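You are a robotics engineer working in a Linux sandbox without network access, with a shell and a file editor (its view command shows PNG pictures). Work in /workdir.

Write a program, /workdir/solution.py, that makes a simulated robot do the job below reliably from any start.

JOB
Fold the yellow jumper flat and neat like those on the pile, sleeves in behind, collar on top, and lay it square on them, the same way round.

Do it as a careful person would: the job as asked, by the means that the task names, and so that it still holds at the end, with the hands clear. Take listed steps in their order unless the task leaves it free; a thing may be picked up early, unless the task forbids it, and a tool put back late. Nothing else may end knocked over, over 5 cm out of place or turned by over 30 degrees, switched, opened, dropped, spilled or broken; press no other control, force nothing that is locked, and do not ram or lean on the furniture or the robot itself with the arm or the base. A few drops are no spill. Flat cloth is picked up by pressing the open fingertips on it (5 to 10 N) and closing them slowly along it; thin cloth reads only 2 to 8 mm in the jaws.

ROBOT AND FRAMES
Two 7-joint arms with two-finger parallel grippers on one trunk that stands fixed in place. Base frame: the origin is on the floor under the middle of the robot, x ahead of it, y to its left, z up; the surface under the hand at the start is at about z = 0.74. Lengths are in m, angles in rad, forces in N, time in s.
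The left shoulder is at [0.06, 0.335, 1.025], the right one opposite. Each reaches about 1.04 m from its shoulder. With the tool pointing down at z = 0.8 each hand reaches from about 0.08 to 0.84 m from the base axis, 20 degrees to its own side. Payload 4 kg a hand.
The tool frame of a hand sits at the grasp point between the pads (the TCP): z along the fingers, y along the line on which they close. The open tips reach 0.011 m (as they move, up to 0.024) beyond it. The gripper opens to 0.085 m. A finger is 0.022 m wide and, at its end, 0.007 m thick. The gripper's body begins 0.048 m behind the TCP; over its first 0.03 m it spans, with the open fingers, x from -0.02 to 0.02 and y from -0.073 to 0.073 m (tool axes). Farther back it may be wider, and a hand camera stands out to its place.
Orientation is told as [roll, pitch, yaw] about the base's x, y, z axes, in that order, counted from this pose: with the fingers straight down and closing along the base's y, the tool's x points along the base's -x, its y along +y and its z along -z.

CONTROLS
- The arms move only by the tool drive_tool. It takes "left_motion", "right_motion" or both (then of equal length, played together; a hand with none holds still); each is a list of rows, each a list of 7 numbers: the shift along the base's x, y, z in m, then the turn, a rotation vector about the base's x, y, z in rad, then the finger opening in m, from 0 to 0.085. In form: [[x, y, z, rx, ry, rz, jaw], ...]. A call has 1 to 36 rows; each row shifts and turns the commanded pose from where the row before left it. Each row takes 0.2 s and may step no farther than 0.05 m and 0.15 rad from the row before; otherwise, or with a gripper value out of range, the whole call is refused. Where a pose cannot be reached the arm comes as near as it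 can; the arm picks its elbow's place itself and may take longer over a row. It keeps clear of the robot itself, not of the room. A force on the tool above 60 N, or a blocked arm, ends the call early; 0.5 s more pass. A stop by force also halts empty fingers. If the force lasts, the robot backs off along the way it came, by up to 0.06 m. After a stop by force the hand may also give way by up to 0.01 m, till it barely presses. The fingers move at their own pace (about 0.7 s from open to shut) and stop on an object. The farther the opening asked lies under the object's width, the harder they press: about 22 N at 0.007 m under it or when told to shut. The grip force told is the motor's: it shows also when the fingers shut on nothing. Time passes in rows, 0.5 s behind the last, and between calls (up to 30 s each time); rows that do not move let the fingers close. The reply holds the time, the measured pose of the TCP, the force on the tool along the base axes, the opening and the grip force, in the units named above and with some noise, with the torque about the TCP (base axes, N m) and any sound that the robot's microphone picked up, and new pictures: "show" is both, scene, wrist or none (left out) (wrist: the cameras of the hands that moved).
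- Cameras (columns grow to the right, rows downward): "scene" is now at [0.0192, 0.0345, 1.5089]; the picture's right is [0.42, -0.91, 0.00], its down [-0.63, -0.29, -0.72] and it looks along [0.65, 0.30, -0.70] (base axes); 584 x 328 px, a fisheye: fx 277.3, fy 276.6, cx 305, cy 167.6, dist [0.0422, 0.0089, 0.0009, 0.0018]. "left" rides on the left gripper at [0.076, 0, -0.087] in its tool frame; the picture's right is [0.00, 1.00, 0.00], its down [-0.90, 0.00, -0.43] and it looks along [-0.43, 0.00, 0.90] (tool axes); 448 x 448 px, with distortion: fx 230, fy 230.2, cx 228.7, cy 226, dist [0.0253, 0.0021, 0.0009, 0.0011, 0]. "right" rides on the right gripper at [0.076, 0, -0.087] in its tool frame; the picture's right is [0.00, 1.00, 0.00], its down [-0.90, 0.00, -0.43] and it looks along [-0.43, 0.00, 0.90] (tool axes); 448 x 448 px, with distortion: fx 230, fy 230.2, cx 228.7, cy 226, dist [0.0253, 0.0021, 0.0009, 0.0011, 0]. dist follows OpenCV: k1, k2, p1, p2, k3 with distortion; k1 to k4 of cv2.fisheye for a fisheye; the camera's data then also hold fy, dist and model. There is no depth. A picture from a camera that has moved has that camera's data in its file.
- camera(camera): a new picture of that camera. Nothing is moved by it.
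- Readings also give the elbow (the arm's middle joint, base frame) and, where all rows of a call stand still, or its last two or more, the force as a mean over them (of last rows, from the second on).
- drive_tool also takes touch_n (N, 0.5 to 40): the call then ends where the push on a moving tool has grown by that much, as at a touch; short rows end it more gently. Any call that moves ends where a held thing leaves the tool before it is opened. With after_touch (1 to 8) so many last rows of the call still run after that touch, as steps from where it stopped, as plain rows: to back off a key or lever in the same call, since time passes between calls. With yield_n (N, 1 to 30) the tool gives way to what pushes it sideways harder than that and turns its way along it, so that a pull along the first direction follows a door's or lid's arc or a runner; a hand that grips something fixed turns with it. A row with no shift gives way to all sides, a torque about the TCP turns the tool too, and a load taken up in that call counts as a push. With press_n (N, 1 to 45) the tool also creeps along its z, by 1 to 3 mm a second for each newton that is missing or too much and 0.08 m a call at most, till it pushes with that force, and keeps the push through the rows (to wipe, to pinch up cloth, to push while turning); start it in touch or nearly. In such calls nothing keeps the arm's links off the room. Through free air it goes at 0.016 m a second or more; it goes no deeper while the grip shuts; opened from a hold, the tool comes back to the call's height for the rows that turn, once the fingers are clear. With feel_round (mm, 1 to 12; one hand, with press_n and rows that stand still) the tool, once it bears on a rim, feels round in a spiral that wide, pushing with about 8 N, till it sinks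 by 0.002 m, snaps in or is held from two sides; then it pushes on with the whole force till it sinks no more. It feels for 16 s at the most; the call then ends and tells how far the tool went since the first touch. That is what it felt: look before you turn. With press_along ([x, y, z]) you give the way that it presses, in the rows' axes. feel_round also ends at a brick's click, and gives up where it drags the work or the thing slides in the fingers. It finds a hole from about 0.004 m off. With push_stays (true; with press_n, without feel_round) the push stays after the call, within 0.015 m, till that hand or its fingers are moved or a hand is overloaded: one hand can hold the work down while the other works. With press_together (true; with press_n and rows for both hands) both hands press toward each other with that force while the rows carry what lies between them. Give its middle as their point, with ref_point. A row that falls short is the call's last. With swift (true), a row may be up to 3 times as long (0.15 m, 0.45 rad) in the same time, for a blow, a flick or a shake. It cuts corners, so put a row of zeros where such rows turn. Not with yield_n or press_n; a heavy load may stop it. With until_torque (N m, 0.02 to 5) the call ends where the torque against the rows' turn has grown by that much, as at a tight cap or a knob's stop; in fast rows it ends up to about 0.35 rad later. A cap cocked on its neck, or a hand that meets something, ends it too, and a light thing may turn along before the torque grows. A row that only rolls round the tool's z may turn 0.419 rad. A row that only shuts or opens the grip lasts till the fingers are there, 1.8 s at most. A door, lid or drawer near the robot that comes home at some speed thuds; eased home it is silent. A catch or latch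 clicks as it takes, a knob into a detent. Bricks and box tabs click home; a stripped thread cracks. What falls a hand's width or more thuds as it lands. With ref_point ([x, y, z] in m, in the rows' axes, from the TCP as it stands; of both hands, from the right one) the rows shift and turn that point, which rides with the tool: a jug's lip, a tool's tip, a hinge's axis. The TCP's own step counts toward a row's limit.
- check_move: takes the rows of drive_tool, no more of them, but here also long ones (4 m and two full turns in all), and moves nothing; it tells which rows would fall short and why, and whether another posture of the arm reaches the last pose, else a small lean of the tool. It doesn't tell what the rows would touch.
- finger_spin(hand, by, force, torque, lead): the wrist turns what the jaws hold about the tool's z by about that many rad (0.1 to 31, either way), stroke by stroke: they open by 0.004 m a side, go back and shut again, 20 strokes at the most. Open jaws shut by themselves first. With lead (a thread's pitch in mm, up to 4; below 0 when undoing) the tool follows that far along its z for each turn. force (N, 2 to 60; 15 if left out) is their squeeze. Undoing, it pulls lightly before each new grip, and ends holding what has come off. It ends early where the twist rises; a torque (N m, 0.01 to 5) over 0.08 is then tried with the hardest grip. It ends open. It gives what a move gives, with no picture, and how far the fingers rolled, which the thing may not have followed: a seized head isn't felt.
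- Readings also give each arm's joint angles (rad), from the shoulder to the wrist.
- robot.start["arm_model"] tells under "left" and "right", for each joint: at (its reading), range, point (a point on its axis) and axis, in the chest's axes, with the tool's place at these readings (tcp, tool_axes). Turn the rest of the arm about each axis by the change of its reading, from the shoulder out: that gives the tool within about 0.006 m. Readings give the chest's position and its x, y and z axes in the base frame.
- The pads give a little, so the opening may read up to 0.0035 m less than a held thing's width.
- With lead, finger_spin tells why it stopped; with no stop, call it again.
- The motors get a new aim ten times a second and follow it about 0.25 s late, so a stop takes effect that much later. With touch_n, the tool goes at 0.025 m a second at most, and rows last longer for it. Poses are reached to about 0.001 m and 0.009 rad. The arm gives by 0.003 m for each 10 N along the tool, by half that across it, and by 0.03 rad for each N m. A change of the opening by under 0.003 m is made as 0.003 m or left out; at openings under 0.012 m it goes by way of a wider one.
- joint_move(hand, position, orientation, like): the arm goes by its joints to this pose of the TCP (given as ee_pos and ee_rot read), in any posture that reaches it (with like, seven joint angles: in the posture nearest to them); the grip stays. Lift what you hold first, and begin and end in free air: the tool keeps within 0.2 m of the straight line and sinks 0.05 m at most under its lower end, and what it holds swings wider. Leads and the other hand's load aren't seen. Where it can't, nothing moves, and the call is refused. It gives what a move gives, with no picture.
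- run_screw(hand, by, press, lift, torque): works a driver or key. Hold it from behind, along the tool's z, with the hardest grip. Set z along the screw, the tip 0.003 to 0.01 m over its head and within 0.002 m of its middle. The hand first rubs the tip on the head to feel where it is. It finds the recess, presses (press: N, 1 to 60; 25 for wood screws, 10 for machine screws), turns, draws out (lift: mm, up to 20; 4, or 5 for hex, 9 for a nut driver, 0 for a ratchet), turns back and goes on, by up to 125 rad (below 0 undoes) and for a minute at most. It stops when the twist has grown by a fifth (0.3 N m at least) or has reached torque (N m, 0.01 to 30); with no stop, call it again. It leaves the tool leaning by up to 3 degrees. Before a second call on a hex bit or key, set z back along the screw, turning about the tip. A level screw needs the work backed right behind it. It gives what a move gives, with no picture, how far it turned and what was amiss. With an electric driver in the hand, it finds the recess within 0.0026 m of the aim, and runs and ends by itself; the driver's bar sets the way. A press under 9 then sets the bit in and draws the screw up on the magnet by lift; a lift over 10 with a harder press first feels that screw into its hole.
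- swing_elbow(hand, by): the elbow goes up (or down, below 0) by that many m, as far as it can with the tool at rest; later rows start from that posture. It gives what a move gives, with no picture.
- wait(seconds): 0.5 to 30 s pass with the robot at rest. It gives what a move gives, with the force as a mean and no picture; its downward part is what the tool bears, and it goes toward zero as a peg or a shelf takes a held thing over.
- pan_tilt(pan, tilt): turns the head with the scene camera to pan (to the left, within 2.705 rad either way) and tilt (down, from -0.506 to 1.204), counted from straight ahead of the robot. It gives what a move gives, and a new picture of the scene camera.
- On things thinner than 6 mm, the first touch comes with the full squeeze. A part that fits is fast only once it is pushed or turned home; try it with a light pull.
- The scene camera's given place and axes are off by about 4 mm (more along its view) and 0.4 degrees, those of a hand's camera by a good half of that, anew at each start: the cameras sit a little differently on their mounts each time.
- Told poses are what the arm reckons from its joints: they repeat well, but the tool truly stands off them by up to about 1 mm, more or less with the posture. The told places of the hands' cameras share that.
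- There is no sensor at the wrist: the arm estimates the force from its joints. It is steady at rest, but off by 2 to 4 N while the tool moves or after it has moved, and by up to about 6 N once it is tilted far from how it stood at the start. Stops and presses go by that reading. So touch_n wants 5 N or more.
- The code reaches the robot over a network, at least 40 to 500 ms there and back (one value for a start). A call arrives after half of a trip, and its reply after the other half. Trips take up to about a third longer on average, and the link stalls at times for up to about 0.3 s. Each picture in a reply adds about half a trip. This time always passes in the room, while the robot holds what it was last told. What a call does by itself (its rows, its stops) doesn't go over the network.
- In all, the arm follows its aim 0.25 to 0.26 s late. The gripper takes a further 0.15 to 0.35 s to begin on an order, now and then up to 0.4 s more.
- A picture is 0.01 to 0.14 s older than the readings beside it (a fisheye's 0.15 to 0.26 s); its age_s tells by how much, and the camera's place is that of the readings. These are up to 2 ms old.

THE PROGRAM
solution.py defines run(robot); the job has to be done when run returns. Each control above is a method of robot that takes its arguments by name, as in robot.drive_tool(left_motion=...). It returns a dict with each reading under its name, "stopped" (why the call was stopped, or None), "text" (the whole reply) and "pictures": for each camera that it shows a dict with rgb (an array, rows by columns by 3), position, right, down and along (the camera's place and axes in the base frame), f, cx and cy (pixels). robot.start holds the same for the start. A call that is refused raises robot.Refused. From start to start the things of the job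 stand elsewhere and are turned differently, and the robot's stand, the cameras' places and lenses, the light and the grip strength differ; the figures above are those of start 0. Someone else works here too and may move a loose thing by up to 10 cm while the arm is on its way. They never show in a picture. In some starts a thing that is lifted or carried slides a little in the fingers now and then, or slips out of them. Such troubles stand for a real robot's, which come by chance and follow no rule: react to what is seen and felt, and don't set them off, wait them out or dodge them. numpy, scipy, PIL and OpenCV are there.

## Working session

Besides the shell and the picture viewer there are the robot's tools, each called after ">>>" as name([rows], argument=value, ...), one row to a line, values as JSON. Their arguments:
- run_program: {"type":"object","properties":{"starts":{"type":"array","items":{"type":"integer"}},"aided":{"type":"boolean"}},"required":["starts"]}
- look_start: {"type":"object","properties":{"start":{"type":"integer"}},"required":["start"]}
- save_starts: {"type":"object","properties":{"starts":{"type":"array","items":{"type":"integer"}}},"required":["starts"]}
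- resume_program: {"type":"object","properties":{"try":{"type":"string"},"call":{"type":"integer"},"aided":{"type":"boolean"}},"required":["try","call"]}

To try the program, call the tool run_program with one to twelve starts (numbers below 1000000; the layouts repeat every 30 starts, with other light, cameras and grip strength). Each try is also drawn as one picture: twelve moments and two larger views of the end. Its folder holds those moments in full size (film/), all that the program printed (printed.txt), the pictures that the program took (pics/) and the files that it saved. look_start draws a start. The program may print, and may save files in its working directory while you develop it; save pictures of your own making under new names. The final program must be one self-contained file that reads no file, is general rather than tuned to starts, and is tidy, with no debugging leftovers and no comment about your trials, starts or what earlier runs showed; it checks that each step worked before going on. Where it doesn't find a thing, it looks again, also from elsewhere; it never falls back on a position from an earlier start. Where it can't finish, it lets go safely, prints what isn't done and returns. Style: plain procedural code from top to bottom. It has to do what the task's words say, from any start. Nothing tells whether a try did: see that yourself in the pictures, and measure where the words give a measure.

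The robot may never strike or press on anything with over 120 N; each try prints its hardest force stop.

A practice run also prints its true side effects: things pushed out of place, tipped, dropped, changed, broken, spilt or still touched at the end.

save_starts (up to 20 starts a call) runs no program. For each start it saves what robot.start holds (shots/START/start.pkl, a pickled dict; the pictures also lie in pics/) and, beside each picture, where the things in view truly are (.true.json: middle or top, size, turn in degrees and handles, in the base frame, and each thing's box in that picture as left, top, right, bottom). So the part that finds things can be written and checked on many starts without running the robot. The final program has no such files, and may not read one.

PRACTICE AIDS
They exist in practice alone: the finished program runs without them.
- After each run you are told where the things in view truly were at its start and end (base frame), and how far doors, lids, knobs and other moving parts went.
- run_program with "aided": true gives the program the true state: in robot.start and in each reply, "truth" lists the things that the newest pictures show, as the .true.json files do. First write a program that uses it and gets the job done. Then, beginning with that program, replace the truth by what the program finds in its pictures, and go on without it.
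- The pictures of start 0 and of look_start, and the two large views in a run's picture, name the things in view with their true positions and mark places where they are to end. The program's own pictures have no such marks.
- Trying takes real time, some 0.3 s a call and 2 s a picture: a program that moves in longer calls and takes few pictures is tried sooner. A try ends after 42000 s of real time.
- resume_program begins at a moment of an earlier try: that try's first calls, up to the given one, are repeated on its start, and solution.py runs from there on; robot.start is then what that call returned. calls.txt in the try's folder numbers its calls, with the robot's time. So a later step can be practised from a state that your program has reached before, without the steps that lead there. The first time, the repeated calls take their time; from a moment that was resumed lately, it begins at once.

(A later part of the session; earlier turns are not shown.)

```bash
cd /workdir; ls; ls dev dev/src; wc -l dev/src/*; cat dev/src/0_dev.py dev/src/1_base.py
```

```text
dev
pics
runs
shots
solution.py
start0
dev:
a.png
build.py
cam.py
hooks.py
lib0.py
lib1.py
m.py
mock.py
o.png
o.py
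pin.py
sheet.py
sheet0.png
sheet1.png
sheet2.png
sol.py
src
src_008
strip.py
t1.py
t2.py
tops.py
z.py

dev/src:
0_dev.py
1_base.py
2_vision.py
3_steps.py
4_var.py
   19 dev/src/0_dev.py
  259 dev/src/1_base.py
  350 dev/src/2_vision.py
  424 dev/src/3_steps.py
    3 dev/src/4_var.py
 1055 total
import time, json, sys, traceback  #DEV
np.set_printoptions(precision=3, suppress=True)  #DEV
DEV = SimpleNamespace(t0=time.time(), n=0, V={})  #DEV
def log(*a): print(*[round(x, 4) if isinstance(x, float) else x for x in a], file=open('log.txt', 'a'))  #DEV
def caller(): return next((f.name for f in traceback.extract_stack()[::-1] if f.name not in ('caller', 'move', 'note', 'keep', 'carry', 'rise', 'scene_picture', 'picture_from_above', 'snap') and f.name[0] != '<'), '')  #DEV
def keep(p, label):  #DEV
    DEV.n += 1; name = '%03d_%s_%s' % (DEV.n, caller(), label); log('  pic', name)  #DEV
    cv2.imwrite(name + '.png', np.ascontiguousarray(p['rgb'][..., ::-1]))  #DEV
    json.dump({k: (v.tolist() if hasattr(v, 'tolist') else v) for k, v in p.items() if k != 'rgb'}, open(name + '.json', 'w'))  #DEV
def note(r, hands):  #DEV
    log('%s t=%.1f real=%.0f %s' % (caller(), r['time_s'], time.time() - DEV.t0, r['stopped'] or ''), *['| %s %s err %.3f F%s gap %.1f/%.0f j%s' % (h[0], np.array(r[h + '_ee_pos']), np.linalg.norm(job.position[h] - r[h + '_ee_pos']), np.round(r[h + '_force']).astype(int).tolist(), 1000 * r[h + '_finger_gap'], r[h + '_finger_force'], np.round(r[h + '_joint angles'], 1).tolist()) for h in hands], *[l for l in r['text'].split('\n') if 'short' in l or 'sound' in l or 'thud' in l])  #DEV
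    for c, p in r.get('pictures', {}).items(): keep(p, c)  #DEV
def draw(cloth):  #DEV
    np.savez_compressed('%03d_cloth' % DEV.n, mask=cloth.mask, chart=cloth.chart.astype(np.int8), white=cloth.white)  #DEV
def snap(label): keep(job.robot.camera(camera='scene')['pictures']['scene'], label)  #DEV
KEYS = {0: [0.471, 0.564, 1.059, 0.376, 0.011, 1.033], 1: [0.455, 0.431, 1.038, 0.536, -0.087, 1.004], 2: [0.435, 0.15, 1.065, 0.486, -0.242, 1.011], 3: [0.437, 0.568, 1.078, 0.376, 0.017, 1.027], 4: [0.484, 0.398, 1.098, 0.376, -0.004, 1.043], 5: [0.488, 0.395, 1.058, 0.375, -0.034, 1.051], 6: [0.44, 0.133, 1.051, 0.419, -0.189, 1.104], 7: [0.424, 0.178, 1.102, 0.491, -0.233, 0.998], 8: [0.414, 0.493, 1.106, 0.373, 0.048, 1.037], 9: [0.43, 0.461, 1.099, 0.371, 0.058, 1.001], 10: [0.49, 0.314, 1.082, 0.441, -0.128, 1.055], 11: [0.336, 0.497, 1.041, 0.376, 0.024, 1.016], 12: [0.511, 0.184, 1.034, 0.477, -0.261, 1.024], 13: [0.398, 0.598, 1.081, 0.375, 0.03, 1.085], 14: [0.472, 0.405, 1.075, 0.374, -0.046, 1.059], 15: [0.471, 0.587, 1.023, 0.376, 0.021, 1.032], 16: [0.496, 0.221, 1.029, 0.466, -0.28, 1.051], 17: [0.519, 0.159, 1.029, 0.454, -0.298, 1.088], 18: [0.435, 0.148, 1.088, 0.505, -0.2, 1.055], 19: [0.512, 0.181, 1.029, 0.496, -0.222, 1.001], 20: [0.478, 0.51, 1.083, 0.372, 0.06, 1.004], 21: [0.497, 0.219, 1.025, 0.496, -0.222, 1.028], 22: [0.502, 0.207, 0.996, 0.484, -0.248, 1.003], 23: [0.527, 0.49, 1.044, 0.376, -0.025, 1.04], 24: [0.431, 0.159, 1.098, 0.491, -0.234, 1.009], 25: [0.54, 0.062, 1.078, 0.428, -0.336, 1.077], 26: [0.482, 0.513, 1.0, 0.37, 0.065, 1.021], 27: [0.367, 0.52, 1.069, 0.375, 0.029, 1.044], 28: [0.515, 0.173, 1.024, 0.439, -0.139, 1.076], 29: [0.387, 0.577, 1.044, 0.377, 0.013, 1.039]}  #DEV
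def variant(robot):  #DEV
    p = np.r_[robot.start["left_ee_pos"], robot.start["right_ee_pos"]]; k = min(KEYS, key=lambda k: np.linalg.norm(p - KEYS[k]))  #DEV
    return dict(VARIANTS.get(k, {}), layout=k)  #DEV
"""Fold the yellow jumper and lay it square on the pile.

The jumper is hung from its cuffs, laid down doubled and opened out face down.
Then its sleeves and sides are folded onto its back, its top half is folded
over, and the packet is carried to the pile.  Every step is checked in a picture.

A frame is a pair (origin, axis) in the table's plane; in it, v runs along the
axis and u to the left of it.  Lengths are in m, angles in rad.
"""
from types import SimpleNamespace

import cv2
import numpy as np
from scipy import ndimage, optimize
from scipy.spatial.transform import Rotation

# The robot
HANDS = ("left", "right")
OTHER = {"left": "right", "right": "left"}
SIGN = {"left": 1, "right": -1}
SHOULDER = {"left": np.array([0.06, 0.335, 1.025]), "right": np.array([0.06, -0.335, 1.025])}
UPPER_ARM, FOREARM, HAND_LENGTH = 0.42, 0.314, 0.3095
CAMERA_MOUNT = np.array([0.076, 0.0, -0.087])
WIDE_OPEN = 0.085
PAIR_LEAN = 0.65  # keeps the cameras of two hands apart when they work side by side
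PRESS, GIVE = 8.0, 0.0003  # the push for a pinch, and how far the arm gives for each newton
TABLE = 0.7405
TRAVEL = TABLE + 0.14

# The jumper when it lies flat, with v from the collar to the hem
LENGTH, HEM_HALF, CHEST_HALF = 0.345, 0.125, 0.14
ARMHOLE = (0.134, 0.093)
CUFF = (0.315, 0.28)
# A folded jumper: half its side, and how far its band lies from its middle
FOLDED_HALF, BAND_OFFSET = 0.092, 0.015
PILE_TOP = TABLE + 0.051
FOLD = FOLDED_HALF - 0.002

# Maps of the table, seen from above
CELL = 0.002
CORNER = np.array([0.1, -0.9])
GRID = CORNER + CELL * np.moveaxis(np.mgrid[:525, :1050], 0, -1)
CLOTH, UNSEEN, BARE = 1, 0, -1

job = SimpleNamespace()


class Setback(Exception):
    """A step did not come out as it should."""


# ---------------------------------------------------------------- geometry

def unit(vector):
    return np.asarray(vector, float) / (np.linalg.norm(vector) + 1e-12)


def toward(angle):
    return np.array([np.cos(angle), np.sin(angle)])


def heading(vector):
    return np.arctan2(vector[1], vector[0])


def left_of(vector):
    return np.array([-vector[1], vector[0]])


def wrap(angle):
    return (angle + np.pi) % (2 * np.pi) - np.pi


def at(point, z):
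    return np.array([point[0], point[1], z])


def spot(frame, u, v):
    """The point or points of the table at (u, v) in a frame."""
    origin, axis = frame
    return origin + np.multiply.outer(u, left_of(axis)) + np.multiply.outer(v, axis)


def local(frame, points):
    """The coordinates (u, v) of points in a frame."""
    origin, axis = frame
    return (points - origin) @ left_of(axis), (points - origin) @ axis


def lookup(chart, points, order=0):
    cells = np.moveaxis((points - CORNER) / CELL, -1, 0)
    return ndimage.map_coordinates(chart, cells, order=order, mode="nearest")


def morph(mask, operation, radius):
    size = 2 * int(round(radius / CELL)) + 1
    disc = cv2.getStructuringElement(cv2.MORPH_ELLIPSE, (size, size))
    return cv2.morphologyEx(mask.astype(np.uint8), operation, disc) > 0


def patches(mask, least_area):
    """The connected parts of a mask, the largest first."""
    labels, _ = ndimage.label(mask)
    areas = np.bincount(labels.ravel())[1:] * CELL ** 2
    return [labels == i + 1 for i in np.argsort(-areas) if areas[i] >= least_area]


# ---------------------------------------------------------------- moving the arms

def azimuth(hand, point):
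    return heading(point[:2] - SHOULDER[hand][:2])


def distance(hand, points):
    return np.linalg.norm(points[..., :2] - SHOULDER[hand][:2], axis=-1)


def tool_turn(yaw, lean=0.0, lean_yaw=None):
    """The tool with its camera toward yaw and its fingers tipped toward lean_yaw."""
    lean_yaw = yaw if lean_yaw is None else lean_yaw
    tip = Rotation.from_rotvec(lean * np.array([np.sin(lean_yaw), -np.cos(lean_yaw), 0.0]))
    return tip * Rotation.from_euler("z", np.pi + yaw)


def shortfall(hand, position, lean, lean_yaw):
    """Zero where the arm, elbow up, reaches the pose; else by how much it misses."""
    fingers = np.stack([np.sin(lean) * np.cos(lean_yaw), np.sin(lean) * np.sin(lean_yaw), -np.cos(lean)], -1)
    wrist = position - HAND_LENGTH * fingers - SHOULDER[hand]
    span = np.linalg.norm(wrist, axis=-1)
    bend = np.arccos(np.clip((span ** 2 + FOREARM ** 2 - UPPER_ARM ** 2) / (2 * span * FOREARM), -1, 1))
    rise, swing = np.arcsin(wrist[..., 2] / span) - bend, np.arctan2(wrist[..., 1], wrist[..., 0])
    forearm = np.stack([np.cos(rise) * np.cos(swing), np.cos(rise) * np.sin(swing), np.sin(rise)], -1)
    pitch = np.arccos(np.clip((forearm * fingers).sum(-1), -1, 1))
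    return np.maximum(span - 0.71, 0) + np.maximum(0.29 - span, 0) + 0.1 * np.maximum(pitch - 1.8, 0)


def attitude(hand, position, yaw, least_lean=0.0, level=False):
    """The tool turn nearest to upright that reaches a position.

    With level, both fingertips stay at one height, and the yaw gives way instead.
    """
    most_lean = 1.05 if position[2] < TRAVEL else 1.7
    lean, swing = np.meshgrid(np.linspace(least_lean, most_lean, 60),
                              np.linspace(0, wrap(azimuth(hand, position) - yaw), 40))
    cost = 200 * shortfall(hand, position, lean, yaw + swing) + lean + (1.2 if level else 0.3) * abs(swing)
    best = np.unravel_index(np.argmin(cost), cost.shape)
    return tool_turn(yaw + swing[best] * level, lean[best], yaw + swing[best])


def yaw_of(turn):
    """Where the hand's camera would point if the tool were set upright."""
    x, y, z, w = turn.as_quat()
    return wrap(2 * np.arctan2(z, w) - np.pi)


def nearest_yaw(yaw, wanted):
    """Of the two yaws that close the fingers along one line, the one nearer to wanted."""
    return wanted + wrap(2 * (yaw - wanted)) / 2


def finger_reach(opening):
    """How far the fingertips reach beyond the TCP."""
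    return np.interp(opening, [0, 0.03, 0.045, 0.06, WIDE_OPEN], [0.0242, 0.0238, 0.022, 0.019, 0.011])


def finger_drop(turn, opening):
    """How far the lowest corner of the fingertips lies under the TCP."""
    return abs(turn.as_matrix()[2]) @ [0.011, opening / 2 + 0.007, finger_reach(opening)]


def take_readings(reply, hands=HANDS):
    """Keep a reply, and go on from the measured pose of the given hands."""
    job.reply = reply
    for hand in hands:
        job.position[hand] = np.array(reply[hand + "_ee_pos"])
        job.turn[hand] = Rotation.from_euler("xyz", reply[hand + "_ee_rot"])


def move(ways, step=0.048, **options):
    """Drive hands together through waypoints (position, turn, opening); None keeps a value."""
    rows = {hand: [] for hand in ways}
    for points in zip(*ways.values()):
        legs, count = {}, 1
        for hand, (position, turn, opening) in zip(ways, points):
            position = job.position[hand] if position is None else position
            turn = job.turn[hand] if turn is None else turn
            opening = job.opening[hand] if opening is None else opening
            legs[hand] = np.r_[position - job.position[hand], (turn * job.turn[hand].inv()).as_rotvec()]
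            job.position[hand], job.turn[hand], job.opening[hand] = position, turn, opening
            needed = max(np.linalg.norm(legs[hand][:3]) / step, np.linalg.norm(legs[hand][3:]) / 0.145)
            count = max(count, int(np.ceil(needed)))
        for hand in ways:
            rows[hand] += [(legs[hand] / count).round(7).tolist() + [float(job.opening[hand])]] * count
    show = options.pop("show", "none")
    total = len(rows[hand])
    for first in range(0, total, 36):
        motions = {hand + "_motion": rows[hand][first:first + 36] for hand in ways}
        reply = job.robot.drive_tool(show=show if first + 36 >= total else "none", **motions, **options)
        note(reply, ways)  #DEV
        if reply["stopped"]:
            take_readings(reply, ways)
            job.opening.update({hand: rows[hand][first][-1] for hand in ways})
            raise Setback("a move was stopped: %s" % reply["stopped"])
    miss = {hand: np.linalg.norm(job.position[hand] - reply[hand + "_ee_pos"]) for hand in ways}
    # Near the table the arm gives under the push, so there the commanded pose is kept.
    take_readings(reply, [hand for hand in ways if job.position[hand][2] > TRAVEL - 0.01 or miss[hand] > 0.015])
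    if max(miss.values()) > 0.04:
        raise Setback("a hand did not get where it was sent")
    return reply


def pose(hand, point, height, yaw, least_lean=0.0, opening=None):
    """A waypoint at a height over a point of the table."""
    position = at(point, TABLE + height)
    return position, attitude(hand, position, yaw, least_lean), opening


def rise(hands):
    """Take low hands straight up to where they can travel."""
    low = [hand for hand in hands if job.position[hand][2] < TRAVEL - 0.01]
    if low:
        move({hand: [(at(job.position[hand], TRAVEL), None, None)] for hand in low})


def parking(hand):
    """The waypoint at which a hand waits beside the work, out of the cameras' way."""
    point = np.array([0.33, SIGN[hand] * np.clip(SIGN[hand] * job.middle[1] + 0.55, 0.5, 0.95)])
    return pose(hand, point, 0.32, azimuth(hand, point), 0.1, WIDE_OPEN)


def park():
    """Let both hands wait beside the work, in their plain posture."""
    rise(HANDS)
    ways = {hand: [parking(hand)] for hand in HANDS}

    def away(hand):
        return np.linalg.norm(job.position[hand] - ways[hand][0][0]) > 0.03

    try:
        if any(map(away, HANDS)):
            move(ways)
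    except Setback as setback:
        print(setback)
    for hand in HANDS:
        joints = job.reply[hand + "_joint angles"]
        if away(hand) or max(abs(joints[2]), abs(joints[4]), abs(joints[6])) > 1.2 or joints[5] < 0:
            set_posture(hand, *ways[hand][0][:2])


def set_posture(hand, position, turn):
    plain = [-SIGN[hand] * azimuth(hand, position), 0.5, 0.0, 1.3, 0.0, 1.3, 0.0]
    try:
        take_readings(job.robot.joint_move(hand=hand, position=position.tolist(), like=plain,
                                           orientation=turn.as_euler("xyz").tolist()), [hand])
        note(job.reply, [hand])  #DEV
    except job.robot.Refused as refusal:
        print("the %s arm keeps its posture: %s" % (hand, refusal))
```

```bash
cd /workdir; cat dev/src/2_vision.py
```

```text
# ---------------------------------------------------------------- seeing

def project(picture, points):
    """The pixels at which points of the base frame appear."""
    points = points - picture["position"]
    x, y, z = (points @ np.asarray(picture[axis]) for axis in ("right", "down", "along"))
    k = picture["dist"]
    if picture["model"] == "fisheye":
        radius = np.hypot(x, y) + 1e-12
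        angle = np.arctan2(radius, z)
        scale = angle * np.polyval([k[3], k[2], k[1], k[0], 1], angle ** 2) / radius
        a, b, outside = x * scale, y * scale, angle > 1.3
    else:
        x, y = x / np.maximum(z, 1e-3), y / np.maximum(z, 1e-3)
        square = x * x + y * y
        scale = np.polyval([k[4], k[1], k[0], 1], square)
        a = x * scale + 2 * k[2] * x * y + k[3] * (square + 2 * x * x)
        b = y * scale + k[2] * (square + 2 * y * y) + 2 * k[3] * x * y
        outside = (square > 4) | (z < 1e-3)
    pixels = np.stack([a * picture["f"] + picture["cx"], b * picture["fy"] + picture["cy"]], -1)
    return np.where(outside[..., None], -1e4, pixels).astype(np.float32)


def colours(picture, points, z, without_pile=False):
    """The colours seen at a grid of points at height z; black where the picture shows none."""
    rgb = cv2.GaussianBlur(np.ascontiguousarray(picture["rgb"]), (3, 3), 0.7)
    if without_pile:
        corners = spot(job.pile, np.array([1, 1, -1, -1]) * 0.115, np.array([1, -1, -1, 1]) * 0.115)
        box = [at(corner, level) for corner in corners for level in (TABLE, PILE_TOP)]
        edges = np.linspace(box, np.roll(box, 2, 0), 8).reshape(-1, 3)
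        pixels = project(picture, edges)
        pixels = pixels[pixels[:, 0] > -1e3].astype(np.int32)
        if len(pixels) > 2:
            cv2.fillConvexPoly(rgb, cv2.convexHull(pixels), (0, 0, 0))
    pixels = project(picture, np.concatenate([points, np.broadcast_to(z, points.shape[:-1])[..., None]], -1))
    return cv2.remap(rgb, pixels, None, cv2.INTER_LINEAR).astype(np.float32) + 3


def sort_colours(rgb):
    """CLOTH for yellow, BARE for the table's green, UNSEEN for all else."""
    red, green, blue = np.moveaxis(rgb, -1, 0)
    yellow = (red > 1.06 * green) & (red < 1.9 * green) & (green > 1.45 * blue) & (red > 35)
    table = (green > 1.09 * red) & (green > 0.97 * blue) & (green > 35)
    return yellow.astype(np.int8) - table


def knitwear(rgb):
    """Masks of all yellow knitwear in a view from above, and of the white pattern in it."""
    labels = sort_colours(rgb)
    yellow = morph(labels == CLOTH, cv2.MORPH_OPEN, CELL) & job.table
    knit = morph(yellow, cv2.MORPH_CLOSE, 0.02) & (labels != BARE)
    if not yellow.any():
        return knit, knit
    red, _, blue = np.median(rgb[yellow], 0)
    return knit, knit & (rgb[..., 2] > blue + 0.22 * red) & (rgb[..., 0] > 0.9 * red)


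def find_table(pictures):
    """Map the table's top, and the part of it on which nothing but knitwear lies."""
    top, yellow = np.zeros((2,) + GRID.shape[:2], bool)
    for picture in pictures:
        rgb = colours(picture, GRID, TABLE)
        labels, green = sort_colours(rgb), rgb[..., 1]
        bright = (labels == BARE) & (green > 0.55 * np.percentile(green[labels == BARE], 80))
        for patch in patches(morph(bright, cv2.MORPH_OPEN, 0.02), 0.15)[:1]:
            top |= patch
        yellow |= labels == CLOTH
    if not top.any():
        return False
    hull = np.zeros(top.shape, np.uint8)
    cv2.fillConvexPoly(hull, cv2.convexHull(cv2.findNonZero(top.astype(np.uint8))), 1)
    job.table = hull > 0
    job.free = morph(top | yellow & job.table, cv2.MORPH_CLOSE, 0.03) & job.table
    return True


def find_piles(picture):
    """The middles of the patches of knitwear that could be the pile, the likeliest first."""
    knit, white = knitwear(colours(picture, GRID, PILE_TOP))
    found = []
    for patch in patches(morph(knit, cv2.MORPH_OPEN, 0.03), 0.015):
        found.append(((white & patch).sum() / patch.sum(), GRID[patch].mean(0)))
    return [middle for share, middle in sorted(found, key=lambda item: -item[0])]


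def find_cloth(pictures, z=TABLE + 0.004):
    """Map the loose jumper from pictures, the most exact one first."""
    rgb = colours(pictures[0], GRID, z, True)
    knit, white = knitwear(rgb)
    labels = np.where(knit, CLOTH, np.minimum(sort_colours(rgb), UNSEEN))
    for picture in pictures[1:]:
        unseen = morph(labels == UNSEEN, cv2.MORPH_OPEN, 0.008)
        labels = np.where(unseen, sort_colours(colours(picture, GRID, z, True)), labels)
    near = patches(morph((labels == CLOTH) & job.table, cv2.MORPH_DILATE, 0.01), 0.012)
    if not near:
        return None
    mask = morph(near[0] & (labels == CLOTH), cv2.MORPH_CLOSE, 0.003)
    chart = np.where(mask, CLOTH, np.where(job.table & (labels == UNSEEN), UNSEEN, BARE))
    return SimpleNamespace(mask=mask, points=GRID[mask], white=white & mask, chart=chart, z=z,
                           soft=cv2.GaussianBlur(chart.astype(np.float32), (0, 0), 0.004 / CELL))


def picture_from_above(point, height):
    """Look down on a point with the camera of the nearer hand."""
    hand = min(HANDS, key=lambda h: distance(h, point))
    yaw = azimuth(hand, point)
    for lean in np.arange(0.2, 1.2, 0.05):
        turn = tool_turn(yaw, lean)
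        sight = toward(yaw) * np.tan(lean - 0.2) * height
        position = at(point - sight, TABLE + height) - turn.apply(CAMERA_MOUNT * [-1, 1, -1])
        if shortfall(hand, position, lean, yaw) == 0:
            break
    return move({hand: [(position, turn, WIDE_OPEN), (None, None, None)]}, show="wrist")["pictures"][hand]


def scene_picture(point=None):
    """A picture from the head, which is first turned to a point if one is given."""
    if point is not None:
        tilt = np.clip(np.arctan2(0.77, np.linalg.norm(point)), 0.6, 1.1)
        job.robot.pan_tilt(pan=float(heading(point)), tilt=float(tilt))
    picture = job.robot.camera(camera="scene")["pictures"]["scene"]
    keep(picture, "scene")  #DEV
    return picture


def find_band(picture, z, point):
    """The frame of the straight white band near a point (its axis runs across it), and the knitwear."""
    knit, white = knitwear(colours(picture, GRID, z))
    white &= np.linalg.norm(GRID - point, axis=-1) < 0.17
    for patch in patches(morph(white, cv2.MORPH_CLOSE, 0.012), 0.003):
        middle, sides, angle = cv2.minAreaRect(GRID[patch].astype(np.float32))
        if 0.14 < max(sides) < 0.215 and 0.03 < min(sides) < 0.08:
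            return (np.array(middle), toward(np.radians(angle) + (sides[0] > sides[1]) * np.pi / 2)), knit
    return None, knit


def measure_pile(point):
    """Measure the pile's place and direction from above.  Returns whether it showed."""
    picture = picture_from_above(point, 0.38)
    park()
    band, knit = find_band(picture, PILE_TOP, point)
    if band is None:
        return False
    u, v = local(band, GRID[knit])
    # More of the pile lies on the collar's side of the band.
    axis = band[1] * np.sign(v[(abs(u) < 0.1) & (abs(v) < 0.125)].mean())
    job.pile = (band[0] + BAND_OFFSET * axis, axis)
    u, v = local(job.pile, GRID)
    free = job.free & (np.maximum(abs(u), abs(v)) > FOLDED_HALF + 0.015)
    job.room = CELL * (ndimage.distance_transform_edt(free) - ndimage.distance_transform_edt(~free))
    log("pile", job.pile)  #DEV
    return True


def follow_pile(scene):
    """Measure the pile again if a scene picture shows that it has been moved."""
    band, _ = find_band(scene, PILE_TOP, job.pile[0])
    top = spot(job.pile, *np.mgrid[-0.08:0.08:20j, -0.08:0.08:20j])
    shifted = band is not None and np.linalg.norm(band[0] - spot(job.pile, 0, -BAND_OFFSET)) > 0.025
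    if shifted or (sort_colours(colours(scene, top, PILE_TOP)) == BARE).mean() > 0.15:
        any(measure_pile(point) for point in find_piles(scene) if np.linalg.norm(point - job.pile[0]) < 0.16)


def survey():
    """Find the table and the pile, looking about until both show."""
    for hand in HANDS:
        set_posture(hand, np.array([0.42, 0.5 * SIGN[hand], 1.08]), tool_turn(0.0, 0.2))
    park()
    pictures = [job.robot.start["pictures"]["scene"]]
    for pan in (0.0, 0.6, -0.6):
        pictures.append(scene_picture(0.55 * toward(heading(job.middle) + pan)))
        if find_table(pictures) and any(measure_pile(point) for point in find_piles(pictures[-1])):
            return
    raise Setback("the table or the pile was not found")


def look(height=0.5, z=TABLE + 0.004):
    """Map the jumper as it lies, and follow the pile if that has been moved."""
    for pan in (0.0, 0.6, -0.6):
        park()
        scene = scene_picture(np.linalg.norm(job.middle) * toward(heading(job.middle) + pan))
        follow_pile(scene)
        cloth = find_cloth([scene], z)
        if cloth is None:
            continue
        job.middle = (cloth.points.min(0) + cloth.points.max(0)) / 2
        cloth = find_cloth([picture_from_above(job.middle, height), scene], z)
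        park()
        if cloth is not None:
            draw(cloth)  #DEV
            return cloth
    raise Setback("the jumper was not found")


def edge_along(cloth, start, direction, most=0.4):
    """How far the cloth goes from a point inside it."""
    steps = np.arange(0, most, 0.001)
    outside = lookup(cloth.soft, start + np.outer(steps, direction), 1) < 0.01
    return steps[np.argmax(outside)] if outside.any() else most


def end_of(cloth, tip):
    """The frame of a narrow end of cloth near a point: the middle of its edge, and the way out."""
    for _ in range(2):
        gap = np.linalg.norm(cloth.points - tip, axis=1)
        front, back = cloth.points[gap < 0.04], cloth.points[(gap > 0.04) & (gap < 0.075)]
        axis = unit(front.mean(0) - back.mean(0))
        u, v = local((tip, axis), front)
        tip = spot((tip, axis), u[v > v.max() - 0.025].mean(), np.percentile(v, 96))
    return tip, axis


def find_tip(cloth):
    """The end of cloth that sticks out farthest from the bulk."""
    bulk = morph(morph(cloth.mask, cv2.MORPH_CLOSE, 0.012), cv2.MORPH_OPEN, 0.045)
    if bulk.any():
        gap = ndimage.distance_transform_edt(~bulk)[cloth.mask]
    else:
        gap = np.linalg.norm(cloth.points - cloth.points.mean(0), axis=1)
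    return end_of(cloth, cloth.points[np.argmax(gap)])


def find_hem(cloth):
    """The frame of the hem (its middle, and the way out of the jumper), if it lies open."""
    across, down = np.linspace(-0.11, 0.11, 16), np.linspace(-0.055, -0.012, 8)
    inner = [(u, -0.009) for u in across] + [(s * (HEM_HALF - 0.011), v) for s in (1, -1) for v in down]
    outer = [(u, 0.009) for u in across] + [(s * (HEM_HALF + 0.011), v) for s in (1, -1) for v in down]
    u, v = np.array(inner + outer).T
    weights = np.repeat([CLOTH, BARE], len(inner)) / len(u)

    def fit(origins, angle):
        points = origins[:, None] + spot((np.zeros(2), toward(angle)), u, v)
        return lookup(cloth.soft, points, 1) @ weights

    rim = GRID[cloth.mask & ~morph(cloth.mask, cv2.MORPH_ERODE, CELL)][::3]
    angles = np.arange(0, 2 * np.pi, 0.09)
    scores = np.array([fit(rim, angle) for angle in angles])
    i, j = np.unravel_index(np.argmax(scores), scores.shape)
    guess = np.r_[rim[j], angles[i]]
    best = optimize.minimize(lambda p: -fit(p[None, :2], p[2])[0], guess, method="Nelder-Mead",
                             options={"initial_simplex": np.vstack([guess, guess + np.diag([0.005, 0.005, 0.04])])})
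    log("hem", best.x, "score", -best.fun)  #DEV
    return (best.x[:2], toward(best.x[2])) if -best.fun > 0.62 else None


def find_body(cloth, hem):
    """The frame of the body (the collar's top, and the way to the hem) and its length."""
    levels = np.linspace(-0.16, -0.05, 12)
    sides = np.array([[edge_along(cloth, spot(hem, 0, v), s * left_of(hem[1])) for s in (1, -1)] for v in levels])
    plain = abs(sides.sum(1) - 2 * HEM_HALF - 0.01) < 0.025
    axis, middle = hem[1], spot(hem, 0, -0.1)
    if plain.sum() >= 6:
        slope, offset = np.polyfit(levels[plain] + 0.1, (sides[plain, 0] - sides[plain, 1]) / 2, 1)
        axis, middle = toward(heading(axis) + slope / 2), spot(hem, offset, -0.1)
    ends = [[edge_along(cloth, spot((middle, axis), u, 0), s * axis) for u in np.linspace(-0.045, 0.045, 7)]
            for s in (-1, 1)]
    above, below = np.median(ends, 1)
    return (middle - above * axis, axis), above + below


def find_cuff(cloth, body, side):
    """The frame of the cuff on one side of the body, if its sleeve lies out."""
    u, v = local(body, cloth.points)
    beside = side * u > CHEST_HALF + 0.012
    gap = np.hypot(side * u - ARMHOLE[0], v - ARMHOLE[1]) * beside
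    return end_of(cloth, cloth.points[np.argmax(gap)]) if gap.max() > 0.15 else None


def shift_seen(picture, cloth, point):
    """How far the cloth around a point lies from where it was mapped."""
    window = point + CELL * np.moveaxis(np.mgrid[-25:26, -25:26], 0, -1)
    labels = sort_colours(colours(picture, window, cloth.z, True)).astype(np.float32)
    mapped = lookup(cloth.soft, point + CELL * np.moveaxis(np.mgrid[-37:38, -37:38], 0, -1), 1)
    shifts = -CELL * np.moveaxis(np.mgrid[-12:13, -12:13], 0, -1)
    agreement = cv2.matchTemplate(mapped, labels, cv2.TM_CCORR) / max(abs(labels).sum(), 1)
    best = np.unravel_index(np.argmax(agreement - 2 * np.linalg.norm(shifts, axis=-1)), agreement.shape)
    log("shift", shifts[best], "agreement", agreement[best])  #DEV
    if agreement[best] < 0.5 or (labels == CLOTH).sum() < 30:
        raise Setback("the jumper is not where it was seen")
    return shifts[best]


# ---------------------------------------------------------------- choosing places

def arm_gap(left, right):
    """How far each hand keeps from the other arm, seen from above; zero if the arms cross."""
    gaps = []
    for hand, own, other in (("left", left, right), ("right", right, left)):
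        arm = (own - SHOULDER[hand][:2]) / distance(hand, own)[..., None]
        offset = other - own
        beyond = (arm * offset).sum(-1)
        beside = SIGN[hand] * (arm[..., 1] * offset[..., 0] - arm[..., 0] * offset[..., 1])
        gaps.append(np.hypot(np.maximum(beyond, 0), np.maximum(beside, 0)))
    return np.minimum(*gaps)


def strain(hand, points):
    """Grows steeply as points near the end of the arm's reach or the robot's trunk."""
    reach = distance(hand, points)
    return (np.maximum(reach - 0.6, 0) / 0.3) ** 3 + (np.maximum(reach - 0.93, 0) / 0.02) ** 2 \
        + (np.maximum(0.3 - reach, 0) / 0.05) ** 2


def choose_place(outline, holds, sides, wanted_axis):
    """The frame in which a piece of work lies on free table and is easiest to reach.

    outline gives the half width u that the cloth covers at several v.  holds lists the
    pairs of points that the left and the right hand go to (None for a hand that stays
    away); sides says whether their u may count as given (1) or mirrored (-1).
    """
    halves, levels = np.array(outline).T
    footprint = [(share * np.interp(v, levels, halves), v)
                 for v in np.r_[levels, np.linspace(levels[0], levels[-1], 9)[1:-1]] for share in (-1, -0.5, 0, 0.5, 1)]
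    origins = GRID[::8, ::8][job.table[::8, ::8]]
    best = (np.inf,)
    for angle in np.arange(0, 2 * np.pi, np.pi / 24):
        frames = (origins, toward(angle))
        room = np.min([lookup(job.room, spot(frames, u, v)) for u, v in footprint], 0)
        for side in sides:
            cost = (np.maximum(0.045 - room, 0) / 0.025) ** 2 + 0.6 * (1 - frames[1] @ wanted_axis)
            cost += 0.3 * np.linalg.norm(origins - job.middle, axis=1)
            for pair in holds:
                points = {hand: spot(frames, side * uv[0], uv[1]) for hand, uv in zip(HANDS, pair) if uv}
                cost = cost + sum(strain(hand, point) for hand, point in points.items())
                if len(points) == 2:
                    cost = cost + (np.maximum(0.13 - arm_gap(*points.values()), 0) / 0.03) ** 2
            if cost.min() < best[0]:
                best = (cost.min(), (origins[np.argmin(cost)], frames[1]), side)
    log("place", best)  #DEV
    return best[1:]


def pairs(*points):
    return [((u, v), (-u, v)) for u, v in points]


def place_for_trail(taker):
    """From the spot where the lowest end comes down, toward the hand that holds the jumper."""
    holds = [((0, 0.0), None), (None, (0, 0.02)), ((0, 0.02), (0, 0.34))]
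    return choose_place([(0.05, -0.03), (0.07, 0.1), (0.1, 0.33)], [pair[::SIGN[taker]] for pair in holds],
                        [1], np.array([0, -SIGN[taker]]))[0]


def place_for_folding(side):
    """From the collar to the hem, for the jumper as it lies flat with its sleeves out."""
    outline = [(0.125, -0.06), (0.135, 0.04), (0.32, 0.25), (0.31, 0.29), (0.125, 0.3), (0.125, LENGTH)]
    return choose_place(outline, pairs((0.32, -0.08), CUFF, (0.1, -0.03), (0.1, 0.33), (0.066, 0.02), (0.075, 0.32)),
                        [side], job.pile[1])[0]
```

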